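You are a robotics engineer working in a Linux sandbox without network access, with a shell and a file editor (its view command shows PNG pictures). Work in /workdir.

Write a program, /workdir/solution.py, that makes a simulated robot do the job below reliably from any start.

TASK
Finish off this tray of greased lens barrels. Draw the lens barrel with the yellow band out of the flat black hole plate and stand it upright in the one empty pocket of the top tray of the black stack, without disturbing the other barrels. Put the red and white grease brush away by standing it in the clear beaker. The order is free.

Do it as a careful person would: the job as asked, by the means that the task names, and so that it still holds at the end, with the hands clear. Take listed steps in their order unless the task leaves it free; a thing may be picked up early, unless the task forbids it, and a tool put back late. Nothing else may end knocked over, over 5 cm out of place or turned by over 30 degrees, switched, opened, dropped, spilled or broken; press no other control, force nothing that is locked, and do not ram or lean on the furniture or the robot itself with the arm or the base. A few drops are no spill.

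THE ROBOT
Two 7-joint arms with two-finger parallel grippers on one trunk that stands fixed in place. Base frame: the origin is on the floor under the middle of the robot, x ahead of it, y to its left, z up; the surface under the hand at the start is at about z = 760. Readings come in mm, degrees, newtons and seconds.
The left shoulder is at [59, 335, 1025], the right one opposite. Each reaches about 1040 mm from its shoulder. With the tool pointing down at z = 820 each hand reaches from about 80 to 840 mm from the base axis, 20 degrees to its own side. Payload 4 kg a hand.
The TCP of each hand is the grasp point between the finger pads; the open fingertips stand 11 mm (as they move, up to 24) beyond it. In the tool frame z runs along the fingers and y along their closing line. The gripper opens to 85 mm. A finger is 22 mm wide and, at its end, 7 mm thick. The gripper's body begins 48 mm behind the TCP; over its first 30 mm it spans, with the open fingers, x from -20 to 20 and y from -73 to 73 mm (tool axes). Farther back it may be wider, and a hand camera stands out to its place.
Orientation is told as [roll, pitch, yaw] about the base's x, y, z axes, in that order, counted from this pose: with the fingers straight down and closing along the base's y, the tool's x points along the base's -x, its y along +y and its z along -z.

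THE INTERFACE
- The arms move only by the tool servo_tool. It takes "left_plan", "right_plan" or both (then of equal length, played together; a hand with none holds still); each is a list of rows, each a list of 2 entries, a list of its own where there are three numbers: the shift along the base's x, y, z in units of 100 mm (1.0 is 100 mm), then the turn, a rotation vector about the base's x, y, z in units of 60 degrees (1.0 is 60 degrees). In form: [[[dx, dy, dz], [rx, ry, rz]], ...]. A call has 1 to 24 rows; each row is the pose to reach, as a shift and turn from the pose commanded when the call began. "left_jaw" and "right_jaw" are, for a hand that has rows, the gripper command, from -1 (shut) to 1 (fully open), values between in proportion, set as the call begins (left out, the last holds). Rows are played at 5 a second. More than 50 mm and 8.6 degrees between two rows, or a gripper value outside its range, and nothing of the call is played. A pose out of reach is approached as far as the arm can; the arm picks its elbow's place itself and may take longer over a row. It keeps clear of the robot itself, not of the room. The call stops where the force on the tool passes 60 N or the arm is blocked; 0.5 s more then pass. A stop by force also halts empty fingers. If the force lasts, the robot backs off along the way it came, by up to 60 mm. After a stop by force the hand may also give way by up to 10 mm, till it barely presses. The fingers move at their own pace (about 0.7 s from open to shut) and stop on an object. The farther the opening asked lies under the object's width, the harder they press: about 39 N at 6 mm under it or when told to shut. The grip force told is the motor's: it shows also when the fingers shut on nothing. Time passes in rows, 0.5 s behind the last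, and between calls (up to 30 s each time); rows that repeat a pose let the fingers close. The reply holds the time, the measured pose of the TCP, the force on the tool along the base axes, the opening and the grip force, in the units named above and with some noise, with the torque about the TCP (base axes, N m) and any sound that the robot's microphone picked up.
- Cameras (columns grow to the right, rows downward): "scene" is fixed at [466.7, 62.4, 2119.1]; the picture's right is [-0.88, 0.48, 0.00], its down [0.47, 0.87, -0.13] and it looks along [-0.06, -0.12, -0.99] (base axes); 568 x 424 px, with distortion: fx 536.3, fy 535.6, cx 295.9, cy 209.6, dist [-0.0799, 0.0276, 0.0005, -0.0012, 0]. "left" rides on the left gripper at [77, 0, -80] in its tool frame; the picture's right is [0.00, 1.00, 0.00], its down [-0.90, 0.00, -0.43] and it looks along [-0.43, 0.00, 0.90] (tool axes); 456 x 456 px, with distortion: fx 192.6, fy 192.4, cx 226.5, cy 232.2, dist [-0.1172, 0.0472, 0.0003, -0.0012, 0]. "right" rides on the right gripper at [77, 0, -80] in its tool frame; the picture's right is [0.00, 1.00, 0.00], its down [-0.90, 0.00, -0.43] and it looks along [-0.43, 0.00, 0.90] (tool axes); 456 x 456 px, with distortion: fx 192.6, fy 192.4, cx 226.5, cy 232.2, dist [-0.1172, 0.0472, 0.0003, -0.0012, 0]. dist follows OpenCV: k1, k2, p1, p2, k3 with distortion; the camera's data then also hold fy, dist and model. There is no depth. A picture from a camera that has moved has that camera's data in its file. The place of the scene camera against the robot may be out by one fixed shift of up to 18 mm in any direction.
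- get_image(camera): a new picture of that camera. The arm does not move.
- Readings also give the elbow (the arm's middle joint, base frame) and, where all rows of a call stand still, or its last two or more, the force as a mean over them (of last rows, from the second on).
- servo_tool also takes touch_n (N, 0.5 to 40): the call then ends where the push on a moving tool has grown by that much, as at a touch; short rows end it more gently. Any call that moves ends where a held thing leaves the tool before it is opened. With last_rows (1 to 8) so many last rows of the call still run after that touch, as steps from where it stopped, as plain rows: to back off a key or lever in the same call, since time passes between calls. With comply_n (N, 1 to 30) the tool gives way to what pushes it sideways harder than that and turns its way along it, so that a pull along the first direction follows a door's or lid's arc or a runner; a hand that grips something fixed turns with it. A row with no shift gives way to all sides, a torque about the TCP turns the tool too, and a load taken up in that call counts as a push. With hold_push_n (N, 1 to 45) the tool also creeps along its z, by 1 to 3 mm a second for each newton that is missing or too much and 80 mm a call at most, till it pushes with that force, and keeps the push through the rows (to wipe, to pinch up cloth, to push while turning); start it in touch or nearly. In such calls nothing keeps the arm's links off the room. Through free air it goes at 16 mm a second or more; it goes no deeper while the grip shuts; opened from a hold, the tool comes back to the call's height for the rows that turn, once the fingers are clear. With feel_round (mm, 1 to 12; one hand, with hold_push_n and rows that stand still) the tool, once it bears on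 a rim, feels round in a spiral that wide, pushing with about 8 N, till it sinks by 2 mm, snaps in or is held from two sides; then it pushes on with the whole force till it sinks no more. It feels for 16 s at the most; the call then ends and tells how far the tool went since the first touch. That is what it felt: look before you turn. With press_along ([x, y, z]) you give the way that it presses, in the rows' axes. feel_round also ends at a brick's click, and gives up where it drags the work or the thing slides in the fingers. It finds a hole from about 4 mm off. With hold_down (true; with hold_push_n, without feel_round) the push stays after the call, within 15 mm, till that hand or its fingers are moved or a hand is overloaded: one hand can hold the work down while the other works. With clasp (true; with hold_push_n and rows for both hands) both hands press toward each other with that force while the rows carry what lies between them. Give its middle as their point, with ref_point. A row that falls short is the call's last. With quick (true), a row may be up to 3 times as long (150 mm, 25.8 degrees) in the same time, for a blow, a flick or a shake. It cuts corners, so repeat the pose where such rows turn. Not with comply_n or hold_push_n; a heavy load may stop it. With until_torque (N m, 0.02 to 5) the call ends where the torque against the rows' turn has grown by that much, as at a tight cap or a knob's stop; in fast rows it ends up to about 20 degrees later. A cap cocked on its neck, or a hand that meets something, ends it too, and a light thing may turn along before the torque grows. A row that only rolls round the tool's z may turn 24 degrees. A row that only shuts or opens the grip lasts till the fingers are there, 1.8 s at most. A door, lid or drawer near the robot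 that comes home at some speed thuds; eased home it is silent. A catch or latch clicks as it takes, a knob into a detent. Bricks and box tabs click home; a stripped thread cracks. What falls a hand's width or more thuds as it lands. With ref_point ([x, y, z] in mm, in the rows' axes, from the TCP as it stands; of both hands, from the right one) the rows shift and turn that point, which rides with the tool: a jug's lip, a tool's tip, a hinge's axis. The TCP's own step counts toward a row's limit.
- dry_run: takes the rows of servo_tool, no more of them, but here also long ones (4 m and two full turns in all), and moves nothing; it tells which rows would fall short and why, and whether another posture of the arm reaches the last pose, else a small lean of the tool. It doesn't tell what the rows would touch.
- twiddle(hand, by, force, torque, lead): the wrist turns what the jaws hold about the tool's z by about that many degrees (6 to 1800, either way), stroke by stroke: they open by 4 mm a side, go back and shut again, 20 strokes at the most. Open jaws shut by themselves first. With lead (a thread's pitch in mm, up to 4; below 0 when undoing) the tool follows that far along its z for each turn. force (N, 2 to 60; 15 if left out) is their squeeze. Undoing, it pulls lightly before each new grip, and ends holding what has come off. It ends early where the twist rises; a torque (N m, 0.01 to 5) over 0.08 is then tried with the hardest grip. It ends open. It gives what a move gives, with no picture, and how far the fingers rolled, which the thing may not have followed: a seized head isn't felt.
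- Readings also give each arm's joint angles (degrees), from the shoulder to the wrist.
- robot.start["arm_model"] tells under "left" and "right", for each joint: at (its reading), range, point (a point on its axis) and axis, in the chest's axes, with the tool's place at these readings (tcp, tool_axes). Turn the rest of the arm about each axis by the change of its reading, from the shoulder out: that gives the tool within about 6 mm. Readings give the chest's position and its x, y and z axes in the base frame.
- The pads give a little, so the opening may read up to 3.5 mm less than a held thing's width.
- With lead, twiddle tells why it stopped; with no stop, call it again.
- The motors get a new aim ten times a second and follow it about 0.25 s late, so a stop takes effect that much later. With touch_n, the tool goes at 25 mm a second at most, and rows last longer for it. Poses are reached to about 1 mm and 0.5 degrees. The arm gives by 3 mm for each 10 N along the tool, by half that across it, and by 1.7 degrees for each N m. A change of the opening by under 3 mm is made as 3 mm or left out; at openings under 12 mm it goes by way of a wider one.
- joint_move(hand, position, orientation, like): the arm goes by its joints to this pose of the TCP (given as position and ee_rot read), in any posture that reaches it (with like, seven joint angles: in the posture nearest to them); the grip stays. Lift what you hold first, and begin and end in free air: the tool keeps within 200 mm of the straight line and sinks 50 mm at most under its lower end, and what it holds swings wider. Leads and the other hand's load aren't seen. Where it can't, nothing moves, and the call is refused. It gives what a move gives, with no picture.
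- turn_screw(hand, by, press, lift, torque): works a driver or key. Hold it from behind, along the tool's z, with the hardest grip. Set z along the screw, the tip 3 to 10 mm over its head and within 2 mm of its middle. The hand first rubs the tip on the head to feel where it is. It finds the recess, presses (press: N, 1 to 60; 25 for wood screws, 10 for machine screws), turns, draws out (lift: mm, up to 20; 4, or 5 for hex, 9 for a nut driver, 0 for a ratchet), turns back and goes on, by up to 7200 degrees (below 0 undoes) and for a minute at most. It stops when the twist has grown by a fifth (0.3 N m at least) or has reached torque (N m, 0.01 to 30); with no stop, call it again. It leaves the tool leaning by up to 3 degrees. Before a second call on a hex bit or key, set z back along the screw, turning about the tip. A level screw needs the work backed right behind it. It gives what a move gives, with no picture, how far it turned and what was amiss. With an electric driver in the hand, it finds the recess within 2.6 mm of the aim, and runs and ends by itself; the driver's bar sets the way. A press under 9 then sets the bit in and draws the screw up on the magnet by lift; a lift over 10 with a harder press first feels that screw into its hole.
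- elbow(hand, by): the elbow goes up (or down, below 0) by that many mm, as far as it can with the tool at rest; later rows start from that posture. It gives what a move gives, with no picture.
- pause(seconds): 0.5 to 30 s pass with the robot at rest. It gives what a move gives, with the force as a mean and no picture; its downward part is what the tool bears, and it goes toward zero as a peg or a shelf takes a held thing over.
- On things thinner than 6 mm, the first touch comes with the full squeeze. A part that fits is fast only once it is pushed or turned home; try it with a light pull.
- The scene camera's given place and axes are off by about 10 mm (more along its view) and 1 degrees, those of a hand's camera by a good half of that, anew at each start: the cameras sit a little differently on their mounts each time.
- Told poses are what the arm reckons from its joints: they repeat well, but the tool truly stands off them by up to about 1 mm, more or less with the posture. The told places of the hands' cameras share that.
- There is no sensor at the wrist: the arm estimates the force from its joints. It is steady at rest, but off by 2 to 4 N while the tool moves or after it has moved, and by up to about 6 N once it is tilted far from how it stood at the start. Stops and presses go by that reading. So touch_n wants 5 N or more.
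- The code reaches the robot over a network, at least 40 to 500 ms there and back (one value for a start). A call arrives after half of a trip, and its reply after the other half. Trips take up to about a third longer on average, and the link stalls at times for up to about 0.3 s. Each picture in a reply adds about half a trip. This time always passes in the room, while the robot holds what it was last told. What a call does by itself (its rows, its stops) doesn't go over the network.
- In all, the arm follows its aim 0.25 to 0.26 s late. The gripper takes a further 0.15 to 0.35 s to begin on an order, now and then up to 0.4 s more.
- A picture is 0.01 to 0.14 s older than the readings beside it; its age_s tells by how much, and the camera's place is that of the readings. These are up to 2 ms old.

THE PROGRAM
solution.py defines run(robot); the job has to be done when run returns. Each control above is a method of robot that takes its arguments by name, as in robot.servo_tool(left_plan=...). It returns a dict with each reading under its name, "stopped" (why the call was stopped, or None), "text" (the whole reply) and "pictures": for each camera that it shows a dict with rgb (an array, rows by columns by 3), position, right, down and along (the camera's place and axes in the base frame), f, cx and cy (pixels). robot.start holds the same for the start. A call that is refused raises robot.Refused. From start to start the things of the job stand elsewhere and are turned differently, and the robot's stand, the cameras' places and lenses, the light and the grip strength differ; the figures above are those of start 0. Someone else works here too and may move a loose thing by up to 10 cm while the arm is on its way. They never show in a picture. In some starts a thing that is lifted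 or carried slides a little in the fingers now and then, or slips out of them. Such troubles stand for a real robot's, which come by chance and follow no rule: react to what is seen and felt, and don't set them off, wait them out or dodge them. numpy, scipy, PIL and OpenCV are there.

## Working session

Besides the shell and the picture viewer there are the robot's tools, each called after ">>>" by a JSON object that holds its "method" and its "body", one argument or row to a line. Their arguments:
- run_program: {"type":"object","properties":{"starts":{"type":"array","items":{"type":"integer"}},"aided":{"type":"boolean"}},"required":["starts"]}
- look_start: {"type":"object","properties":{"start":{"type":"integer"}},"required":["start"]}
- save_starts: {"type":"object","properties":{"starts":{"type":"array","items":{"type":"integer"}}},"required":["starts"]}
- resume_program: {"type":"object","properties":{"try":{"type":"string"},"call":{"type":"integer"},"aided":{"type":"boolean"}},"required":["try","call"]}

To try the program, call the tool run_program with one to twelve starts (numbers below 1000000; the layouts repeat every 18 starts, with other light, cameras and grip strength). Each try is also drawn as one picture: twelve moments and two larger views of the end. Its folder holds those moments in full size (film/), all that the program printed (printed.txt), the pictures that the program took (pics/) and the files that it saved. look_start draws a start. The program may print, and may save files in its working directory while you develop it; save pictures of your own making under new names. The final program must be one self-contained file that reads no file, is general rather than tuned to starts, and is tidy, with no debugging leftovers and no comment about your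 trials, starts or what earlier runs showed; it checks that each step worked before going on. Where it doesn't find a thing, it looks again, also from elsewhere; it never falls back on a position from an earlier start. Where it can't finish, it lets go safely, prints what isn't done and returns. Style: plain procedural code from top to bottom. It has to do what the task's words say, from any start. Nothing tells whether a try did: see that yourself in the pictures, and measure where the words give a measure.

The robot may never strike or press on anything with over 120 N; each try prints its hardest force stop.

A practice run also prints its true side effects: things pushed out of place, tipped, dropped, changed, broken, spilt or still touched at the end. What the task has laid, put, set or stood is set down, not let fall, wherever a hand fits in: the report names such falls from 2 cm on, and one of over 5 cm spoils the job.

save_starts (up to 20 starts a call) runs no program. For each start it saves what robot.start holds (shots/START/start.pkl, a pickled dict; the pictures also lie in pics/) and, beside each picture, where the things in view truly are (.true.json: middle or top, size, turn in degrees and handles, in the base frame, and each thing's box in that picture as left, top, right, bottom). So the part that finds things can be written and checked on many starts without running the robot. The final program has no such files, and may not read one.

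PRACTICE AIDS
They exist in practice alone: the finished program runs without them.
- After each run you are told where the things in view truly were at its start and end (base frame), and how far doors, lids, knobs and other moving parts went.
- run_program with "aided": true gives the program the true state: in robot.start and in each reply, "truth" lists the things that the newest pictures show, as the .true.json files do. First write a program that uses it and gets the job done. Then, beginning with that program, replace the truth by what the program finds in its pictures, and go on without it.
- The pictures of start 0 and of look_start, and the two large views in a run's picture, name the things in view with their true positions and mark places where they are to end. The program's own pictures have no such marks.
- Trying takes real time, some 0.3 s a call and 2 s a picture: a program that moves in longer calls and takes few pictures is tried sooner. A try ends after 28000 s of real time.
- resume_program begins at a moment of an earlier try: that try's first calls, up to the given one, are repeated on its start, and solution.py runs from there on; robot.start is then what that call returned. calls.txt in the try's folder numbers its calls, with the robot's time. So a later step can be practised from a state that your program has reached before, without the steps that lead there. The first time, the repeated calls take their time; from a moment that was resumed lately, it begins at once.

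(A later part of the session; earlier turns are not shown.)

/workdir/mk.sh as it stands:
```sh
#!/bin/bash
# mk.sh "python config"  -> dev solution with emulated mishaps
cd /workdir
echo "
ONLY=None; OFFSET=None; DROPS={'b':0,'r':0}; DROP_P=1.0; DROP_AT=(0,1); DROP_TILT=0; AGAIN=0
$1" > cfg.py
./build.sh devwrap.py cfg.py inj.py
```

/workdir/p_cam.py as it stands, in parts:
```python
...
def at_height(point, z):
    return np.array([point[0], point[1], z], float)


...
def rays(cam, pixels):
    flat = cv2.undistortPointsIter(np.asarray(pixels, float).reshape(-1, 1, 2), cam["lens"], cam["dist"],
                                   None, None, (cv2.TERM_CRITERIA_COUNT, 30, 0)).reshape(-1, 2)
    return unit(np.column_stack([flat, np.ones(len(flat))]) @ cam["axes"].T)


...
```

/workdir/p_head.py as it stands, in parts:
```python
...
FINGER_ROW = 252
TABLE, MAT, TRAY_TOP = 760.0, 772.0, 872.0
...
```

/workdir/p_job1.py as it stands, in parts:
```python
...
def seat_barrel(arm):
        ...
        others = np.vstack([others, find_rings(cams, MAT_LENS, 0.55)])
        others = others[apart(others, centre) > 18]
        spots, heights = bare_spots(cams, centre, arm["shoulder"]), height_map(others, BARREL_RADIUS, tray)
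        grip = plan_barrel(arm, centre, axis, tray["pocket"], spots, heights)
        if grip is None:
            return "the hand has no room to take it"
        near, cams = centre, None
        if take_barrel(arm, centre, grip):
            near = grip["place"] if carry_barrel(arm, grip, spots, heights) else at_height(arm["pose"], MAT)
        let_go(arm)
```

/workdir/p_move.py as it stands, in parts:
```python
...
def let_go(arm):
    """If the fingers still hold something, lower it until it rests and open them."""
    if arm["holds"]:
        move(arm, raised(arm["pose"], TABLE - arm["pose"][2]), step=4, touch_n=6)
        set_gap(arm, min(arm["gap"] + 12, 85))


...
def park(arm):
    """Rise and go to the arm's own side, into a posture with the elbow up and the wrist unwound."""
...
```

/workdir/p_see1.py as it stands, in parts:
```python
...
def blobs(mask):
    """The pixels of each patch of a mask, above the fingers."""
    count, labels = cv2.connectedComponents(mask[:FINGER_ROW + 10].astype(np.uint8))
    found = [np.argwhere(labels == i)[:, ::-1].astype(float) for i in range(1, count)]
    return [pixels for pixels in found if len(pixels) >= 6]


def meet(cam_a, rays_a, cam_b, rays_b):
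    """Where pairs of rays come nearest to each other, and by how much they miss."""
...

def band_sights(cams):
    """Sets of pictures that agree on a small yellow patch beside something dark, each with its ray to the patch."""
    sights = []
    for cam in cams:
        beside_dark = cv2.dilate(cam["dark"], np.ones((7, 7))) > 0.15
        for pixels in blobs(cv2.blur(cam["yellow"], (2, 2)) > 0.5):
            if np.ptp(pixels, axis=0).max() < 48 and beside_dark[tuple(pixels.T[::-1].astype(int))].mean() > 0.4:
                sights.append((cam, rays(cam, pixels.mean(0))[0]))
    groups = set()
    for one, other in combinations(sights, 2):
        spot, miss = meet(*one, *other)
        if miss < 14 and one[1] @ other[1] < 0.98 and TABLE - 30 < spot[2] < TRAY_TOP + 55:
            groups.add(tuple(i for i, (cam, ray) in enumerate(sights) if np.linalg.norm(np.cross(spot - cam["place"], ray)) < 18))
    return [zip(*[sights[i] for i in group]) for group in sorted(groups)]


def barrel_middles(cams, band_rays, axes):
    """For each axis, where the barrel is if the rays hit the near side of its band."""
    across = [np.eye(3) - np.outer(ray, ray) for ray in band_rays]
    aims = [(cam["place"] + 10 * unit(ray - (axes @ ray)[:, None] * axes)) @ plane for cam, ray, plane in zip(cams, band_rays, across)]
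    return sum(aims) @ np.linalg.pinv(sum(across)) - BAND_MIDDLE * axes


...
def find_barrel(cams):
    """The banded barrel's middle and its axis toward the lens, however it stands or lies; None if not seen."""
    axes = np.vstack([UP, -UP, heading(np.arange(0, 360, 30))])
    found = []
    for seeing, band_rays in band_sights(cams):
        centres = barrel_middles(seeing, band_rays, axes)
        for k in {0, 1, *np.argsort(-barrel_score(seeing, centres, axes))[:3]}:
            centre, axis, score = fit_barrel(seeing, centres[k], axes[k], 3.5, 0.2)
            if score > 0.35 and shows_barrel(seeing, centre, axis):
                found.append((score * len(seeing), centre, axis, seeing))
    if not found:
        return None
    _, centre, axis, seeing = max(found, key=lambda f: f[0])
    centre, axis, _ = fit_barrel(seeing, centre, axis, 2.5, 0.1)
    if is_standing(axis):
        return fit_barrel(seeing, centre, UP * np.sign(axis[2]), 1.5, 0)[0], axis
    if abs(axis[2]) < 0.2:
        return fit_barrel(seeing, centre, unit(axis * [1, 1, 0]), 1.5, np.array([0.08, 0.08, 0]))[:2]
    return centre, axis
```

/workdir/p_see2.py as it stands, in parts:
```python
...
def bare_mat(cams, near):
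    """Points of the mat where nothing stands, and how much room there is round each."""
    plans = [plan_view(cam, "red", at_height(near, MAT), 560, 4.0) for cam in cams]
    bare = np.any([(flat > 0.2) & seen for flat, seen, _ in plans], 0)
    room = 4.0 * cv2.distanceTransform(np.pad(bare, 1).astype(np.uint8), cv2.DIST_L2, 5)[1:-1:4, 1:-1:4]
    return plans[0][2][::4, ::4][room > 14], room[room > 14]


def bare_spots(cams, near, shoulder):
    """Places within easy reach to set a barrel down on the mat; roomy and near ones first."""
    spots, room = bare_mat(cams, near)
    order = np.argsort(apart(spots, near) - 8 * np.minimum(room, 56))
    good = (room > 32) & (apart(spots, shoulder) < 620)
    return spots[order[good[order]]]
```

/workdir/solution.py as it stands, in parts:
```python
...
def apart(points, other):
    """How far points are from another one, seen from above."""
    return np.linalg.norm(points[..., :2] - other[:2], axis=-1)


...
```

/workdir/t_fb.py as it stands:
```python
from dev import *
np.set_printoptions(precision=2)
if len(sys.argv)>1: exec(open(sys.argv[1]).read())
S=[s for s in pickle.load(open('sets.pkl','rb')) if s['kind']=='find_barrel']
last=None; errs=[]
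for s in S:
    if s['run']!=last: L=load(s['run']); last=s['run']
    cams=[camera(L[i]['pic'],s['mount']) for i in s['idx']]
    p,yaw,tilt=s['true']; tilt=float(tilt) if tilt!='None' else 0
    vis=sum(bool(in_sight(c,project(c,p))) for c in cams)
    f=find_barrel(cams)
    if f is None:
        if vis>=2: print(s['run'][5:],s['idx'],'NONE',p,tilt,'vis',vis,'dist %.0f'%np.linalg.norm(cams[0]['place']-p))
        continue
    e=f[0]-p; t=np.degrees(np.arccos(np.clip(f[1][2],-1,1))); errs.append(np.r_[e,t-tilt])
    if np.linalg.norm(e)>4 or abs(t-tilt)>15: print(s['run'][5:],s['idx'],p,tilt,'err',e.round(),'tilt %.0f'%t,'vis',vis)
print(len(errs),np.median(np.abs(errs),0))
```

```bash
cd /workdir && python3 - <<'E'
s=open('p_see1.py').read()
old=s[s.index("def band_sights"):s.index("def barrel_middles")]
new='''def yellow_patches(cam):
    """The ray to each yellow patch beside something dark, and the patch's size at a distance of 1."""
    beside_dark = cv2.dilate(cam["dark"], np.ones((7, 7))) > 0.15
    for pixels in blobs(cv2.blur(cam["yellow"], (2, 2)) > 0.5):
        if pixels[:, 1].max() < FINGER_ROW + 8 and beside_dark[tuple(pixels.T[::-1].astype(int))].mean() > 0.4:
            ray = rays(cam, pixels.mean(0))[0]
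            yield ray, 2 * np.linalg.norm(rays(cam, pixels) - ray, axis=1).max()


def band_sights(cams):
    """Sets of pictures that agree on a yellow patch no larger than the band, each with its ray to the patch."""
    sights = [(cam, ray, size) for cam in cams for ray, size in yellow_patches(cam) if size < 0.3]
    groups = set()
    for one, other in combinations(sights, 2):
        spot, miss = meet(*one[:2], *other[:2])
        if miss < 14 and one[1] @ other[1] < 0.98 and TABLE - 30 < spot[2] < TRAY_TOP + 55:
            groups.add(tuple(i for i, (cam, ray, size) in enumerate(sights)
                             if np.linalg.norm(np.cross(spot - cam["place"], ray)) < 18
                             and size * np.linalg.norm(spot - cam["place"]) < 36))
    return [zip(*[sights[i][:2] for i in group]) for group in sorted(groups) if len(group) >= 2]


'''
s=s.replace(old,new)
s=s.replace("if score > 0.35 and shows_barrel","if score * len(seeing) > 0.7 and shows_barrel")
open('p_see1.py','w').write(s)
s=open('p_job1.py').read()
s=s.replace('''else at_height(arm["pose"], MAT)
        let_go(arm)
''','''else at_height(arm["pose"], MAT)
        let_go(arm)
        park(arm)
''')
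open('p_job1.py','w').write(s)
E
time python3 t_fb.py
```

```text
013_start9 [24, 25, 26, 27] NONE [284. -67.  12.] 90.0 vis 4 dist 1058
013_start9 [28, 29, 30, 31] NONE [284. -67.  12.] 90.0 vis 4 dist 1028
013_start9 [32, 33, 34, 35] NONE [284. -67.  12.] 90.0 vis 4 dist 1064
013_start9 [42, 43, 44, 45] NONE [284. -67.  12.] 90.0 vis 2 dist 1064
015_start10 [23, 24, 25] NONE [749. 119. 784.] 90.0 vis 3 dist 254
015_start10 [37, 38, 39] NONE [749. 119. 784.] 90.0 vis 2 dist 442
033_start1201 [31, 32, 33, 34] NONE [450. -54. 790.] 0.0 vis 4 dist 268
033_start1201 [49, 50, 51, 52] NONE [538. 117. 872.] 0.0 vis 4 dist 255
033_start1202 [17, 18, 19, 20] NONE [491. 169. 790.] 180.0 vis 4 dist 291
033_start1203 [13, 14, 15, 16] [516.  66. 787.] 101.0 err [-3. 13. -2.] tilt 78 vis 4
199 [0.35 0.49 0.48 4.42]
real	1m38.739s
user	1m36.416s
sys	0m0.966s
```

```bash
cd /workdir && cat runs/033_start1206/printed.txt | cut -c1-220; grep -E "dry|reach|short|STOP|stopped" runs/033_start1206/log.txt | cut -c1-240 | head -40
```

```text
38 true [434.  44. 790.] 0 err [ 0.  1. -0.] tilt 3 ([45.0, 0.0], None, 0, [439.0, 169.0, 872.0], 45, 40.0, 940)
52 drop at [437. 127. 940.] -> [428.  19. 787.] 30.0 101
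52 ['carry_barrel'] emulated: the held thing left the tool
72 true [428.  19. 787.] 101 err [ 1. -1. -1.] tilt 90 ([107.0, 5.0], 90, 5, [349.0, 18.0, 784.0], 135, 40.0, 842)
116 true [346.  22. 784.] 90 err [ 1.  0. -0.] tilt 90 ([135.0, 5.0], 90, 5, [331.0, 118.0, 784.0], 105, 40.0, 840)
161 true [331. 120. 784.] 90 err [ 1.  0. -2.] tilt 90 ([106.0, 5.0], 90, 5, [348.0, 24.0, 784.0], 135, 40.0, 840)
199 true [348.  24. 784.] 90 err [ 1.  0. -0.] tilt 90 ([135.0, 5.0], 90, 5, [333.0, 88.0, 784.0], 135, 40.0, 840)
245 true [333.  88. 784.] 90 err [ 1.  0. -1.] tilt 90 ([136.0, 5.0], 90, 5, [350.0, 24.0, 784.0], 135, 40.0, 840)
282 true [349.  26. 784.] 90 err [ 0.  0. -1.] tilt 90 ([136.0, -35.0], 0, 55, [381.0, -22.0, 790.0], 105, 40.0, 857)
324 true [382. -22. 790.] 0 err [ 0.  1. -0.] tilt 2 ([45.0, 0.0], None, 0, [439.0, 168.0, 872.0], 45, 40.0, 940)
t 362 pics 81 takes 8/0 pokes 7
  71.9    dry left hand would fall short: row 6, 7, 8 (row 6: joint 6 at its end (1 is at the shoulder); short by 28.0 mm and 36.0 degrees; no clear posture reaches the last 
  71.9    dry left hand would fall short: row 6, 7, 8 (row 6: joint 6 at its end (1 is at the shoulder); short by 34.0 mm and 45.0 degrees; no clear posture reaches the last 
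  71.9    dry left hand would fall short: row 6, 7, 8 (row 6: joint 6 at its end (1 is at the shoulder); short by 28.0 mm and 36.0 degrees; no clear posture reaches the last 
  71.9    dry left hand would fall short: row 6, 7, 8 (row 6: joint 6 at its end (1 is at the shoulder); short by 34.0 mm and 45.0 degrees; no clear posture reaches the last 
  71.9    dry left hand would fall short: row 2 (row 2: joint 6 at its end (1 is at the shoulder); short by 14.0 mm and 3.0 degrees; another posture of the arm reaches the la
  71.9    dry left hand would fall short: row 2, 3 (row 2: joint 6 at its end (1 is at the shoulder); short by 50.0 mm and 12.0 degrees; another posture of the arm reaches th
  71.9    dry left hand would fall short: row 8, 9, 10 (row 8: joint 4 at its end (1 is at the shoulder); short by 29.0 mm and 26.0 degrees; no clear posture reaches the last
  71.9    dry left hand would fall short: row 8, 9, 10 (row 8: joint 4 at its end (1 is at the shoulder); short by 30.0 mm and 28.0 degrees; no clear posture reaches the last
  71.9    dry left hand would fall short: row 8, 9, 10 (row 8: joint 4 at its end (1 is at the shoulder); short by 26.0 mm and 24.0 degrees; no clear posture reaches the last
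  71.9    dry left hand would fall short: row 8, 9, 10 (row 8: joint 4 at its end (1 is at the shoulder); short by 27.0 mm and 26.0 degrees; no clear posture reaches the last
  71.9    dry left hand would fall short: row 8, 9, 10 (row 8: joint 4 at its end (1 is at the shoulder); short by 25.0 mm and 26.0 degrees; no clear posture reaches the last
  71.9    dry left hand would fall short: row 8, 9, 10 (row 8: joint 4 at its end (1 is at the shoulder); short by 33.0 mm and 27.0 degrees; no clear posture reaches the last
  71.9    dry left hand would fall short: row 8, 9, 10 (row 8: joint 4 at its end (1 is at the shoulder); short by 34.0 mm and 30.0 degrees; no clear posture reaches the last
  71.9    dry left hand would fall short: row 8, 9, 10 (row 8: joint 4 at its end (1 is at the shoulder); short by 21.0 mm and 23.0 degrees; no clear posture reaches the last
  71.9    dry left hand would fall short: row 6, 7, 8 (row 6: joint 6 at its end (1 is at the shoulder); short by 28.0 mm and 36.0 degrees; no clear posture reaches the last 
  71.9    dry left hand would fall short: row 6, 7 (row 6: joint 6 at its end (1 is at the shoulder); short by 21.0 mm and 26.0 degrees; another posture of the arm reaches th
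  71.9    dry left hand would fall short: row 6, 7, 8 (row 6: joint 6 at its end (1 is at the shoulder); short by 34.0 mm and 45.0 degrees; no clear posture reaches the last 
  71.9    dry left hand would fall short: row 2 (row 2: joint 6 at its end (1 is at the shoulder); short by 14.0 mm and 3.0 degrees; another posture of the arm reaches the la
  71.9    dry left hand would fall short: row 2, 3 (row 2: joint 6 at its end (1 is at the shoulder); short by 50.0 mm and 12.0 degrees; another posture of the arm reaches th
  71.9    dry left hand would fall short: row 8, 9, 10 (row 8: joint 4 at its end (1 is at the shoulder); short by 27.0 mm and 22.0 degrees; no clear posture reaches the last
  71.9    dry left hand would fall short: row 8, 9, 10 (row 8: joint 4 at its end (1 is at the shoulder); short by 31.0 mm and 26.0 degrees; no clear posture reaches the last
  71.9    dry left hand would fall short: row 8, 9, 10 (row 8: joint 4 at its end (1 is at the shoulder); short by 33.0 mm and 29.0 degrees; no clear posture reaches the last
  71.9    dry left hand would fall short: row 8, 9, 10 (row 8: joint 4 at its end (1 is at the shoulder); short by 28.0 mm and 25.0 degrees; no clear posture reaches the last
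  71.9    dry left hand would fall short: row 8, 9, 10 (row 8: joint 4 at its end (1 is at the shoulder); short by 28.0 mm and 26.0 degrees; no clear posture reaches the last
  71.9    dry left hand would fall short: row 8, 9, 10 (row 8: joint 4 at its end (1 is at the shoulder); short by 27.0 mm and 27.0 degrees; no clear posture reaches the last
  71.9    dry left hand would fall short: row 8, 9, 10 (row 8: joint 4 at its end (1 is at the shoulder); short by 30.0 mm and 23.0 degrees; no clear posture reaches the last
  71.9    dry left hand would fall short: row 8, 9, 10 (row 8: joint 4 at its end (1 is at the shoulder); short by 35.0 mm and 28.0 degrees; no clear posture reaches the last
  71.9    dry left hand would fall short: row 6, 7, 8 (row 6: joint 6 at its end (1 is at the shoulder); short by 28.0 mm and 36.0 degrees; no clear posture reaches the last 
  71.9    dry left hand would fall short: row 6, 7 (row 6: joint 6 at its end (1 is at the shoulder); short by 21.0 mm and 26.0 degrees; another posture of the arm reaches th
  71.9    dry left hand would fall short: row 6, 7, 8 (row 6: joint 6 at its end (1 is at the shoulder); short by 34.0 mm and 45.0 degrees; no clear posture reaches the last 
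  91.8    l 13 [338.8  29.1 800.4] [ -0.1   4.7 135.1] gap 23.6 31.9 F [-0.5  0.2 -0.4] [ 45  33  -4 117   5  26  -7] stopped in row 13 (left hand): the force on the tool changed by as much as was asked; the  
 115.5    dry left hand would fall short: row 4, 5, 6 (row 4: joint 6 at its end (1 is at the shoulder); short by 62.0 mm and 37.0 degrees; no clear posture reaches the last 
 115.5    dry left hand would fall short: row 4, 5, 6 (row 4: joint 6 at its end (1 is at the shoulder); short by 74.0 mm and 46.0 degrees; no clear posture reaches the last 
 115.5    dry left hand would fall short: row 4, 5, 6 (row 4: joint 6 at its end (1 is at the shoulder); short by 62.0 mm and 37.0 degrees; no clear posture reaches the last 
 115.5    dry left hand would fall short: row 4, 5, 6 (row 4: joint 6 at its end (1 is at the shoulder); short by 74.0 mm and 46.0 degrees; no clear posture reaches the last 
 115.5    dry left hand would fall short: row 7, 8, 9 (row 7: joint 4 at its end (1 is at the shoulder); short by 31.0 mm and 19.0 degrees; another posture of the arm reaches
 115.5    dry left hand would fall short: row 7, 8, 9 (row 7: joint 4 at its end (1 is at the shoulder); short by 41.0 mm and 24.0 degrees; no clear posture reaches the last 
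 115.5    dry left hand would fall short: row 7, 8, 9 (row 7: joint 4 at its end (1 is at the shoulder); short by 44.0 mm and 27.0 degrees; no clear posture reaches the last 
 115.5    dry left hand would fall short: row 7, 8, 9 (row 7: joint 4 at its end (1 is at the shoulder); short by 44.0 mm and 27.0 degrees; no clear posture reaches the last 
 115.5    dry left hand would fall short: row 7, 8, 9 (row 7: joint 4 at its end (1 is at the shoulder); short by 23.0 mm and 17.0 degrees; another posture of the arm reaches
```

```bash
cd /workdir && python3 - <<'E'
s=open('p_see2.py').read()
old=s[s.index("def bare_spots"):]
new='''def bare_spots(cams, near, shoulder):
    """Places to set a barrel down on the mat; roomy and near ones first, and those where the wrist isn't cramped."""
    spots, room = bare_mat(cams, near)
    reach = apart(spots, shoulder)
    order = np.argsort(apart(spots, near) - 8 * np.minimum(room, 56) + 4 * np.maximum(490 - reach, 0))
    good = (room > 32) & (reach < 620)
    return spots[order[good[order]]]
'''
open('p_see2.py','w').write(s.replace(old,new))
E
./mk.sh "ONLY='barrel'; DROPS={'b':1,'r':0}; DROP_AT=(0.1,0.7); DROP_TILT=20"; wc -l solution.py
```

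```text
1177 solution.py
```

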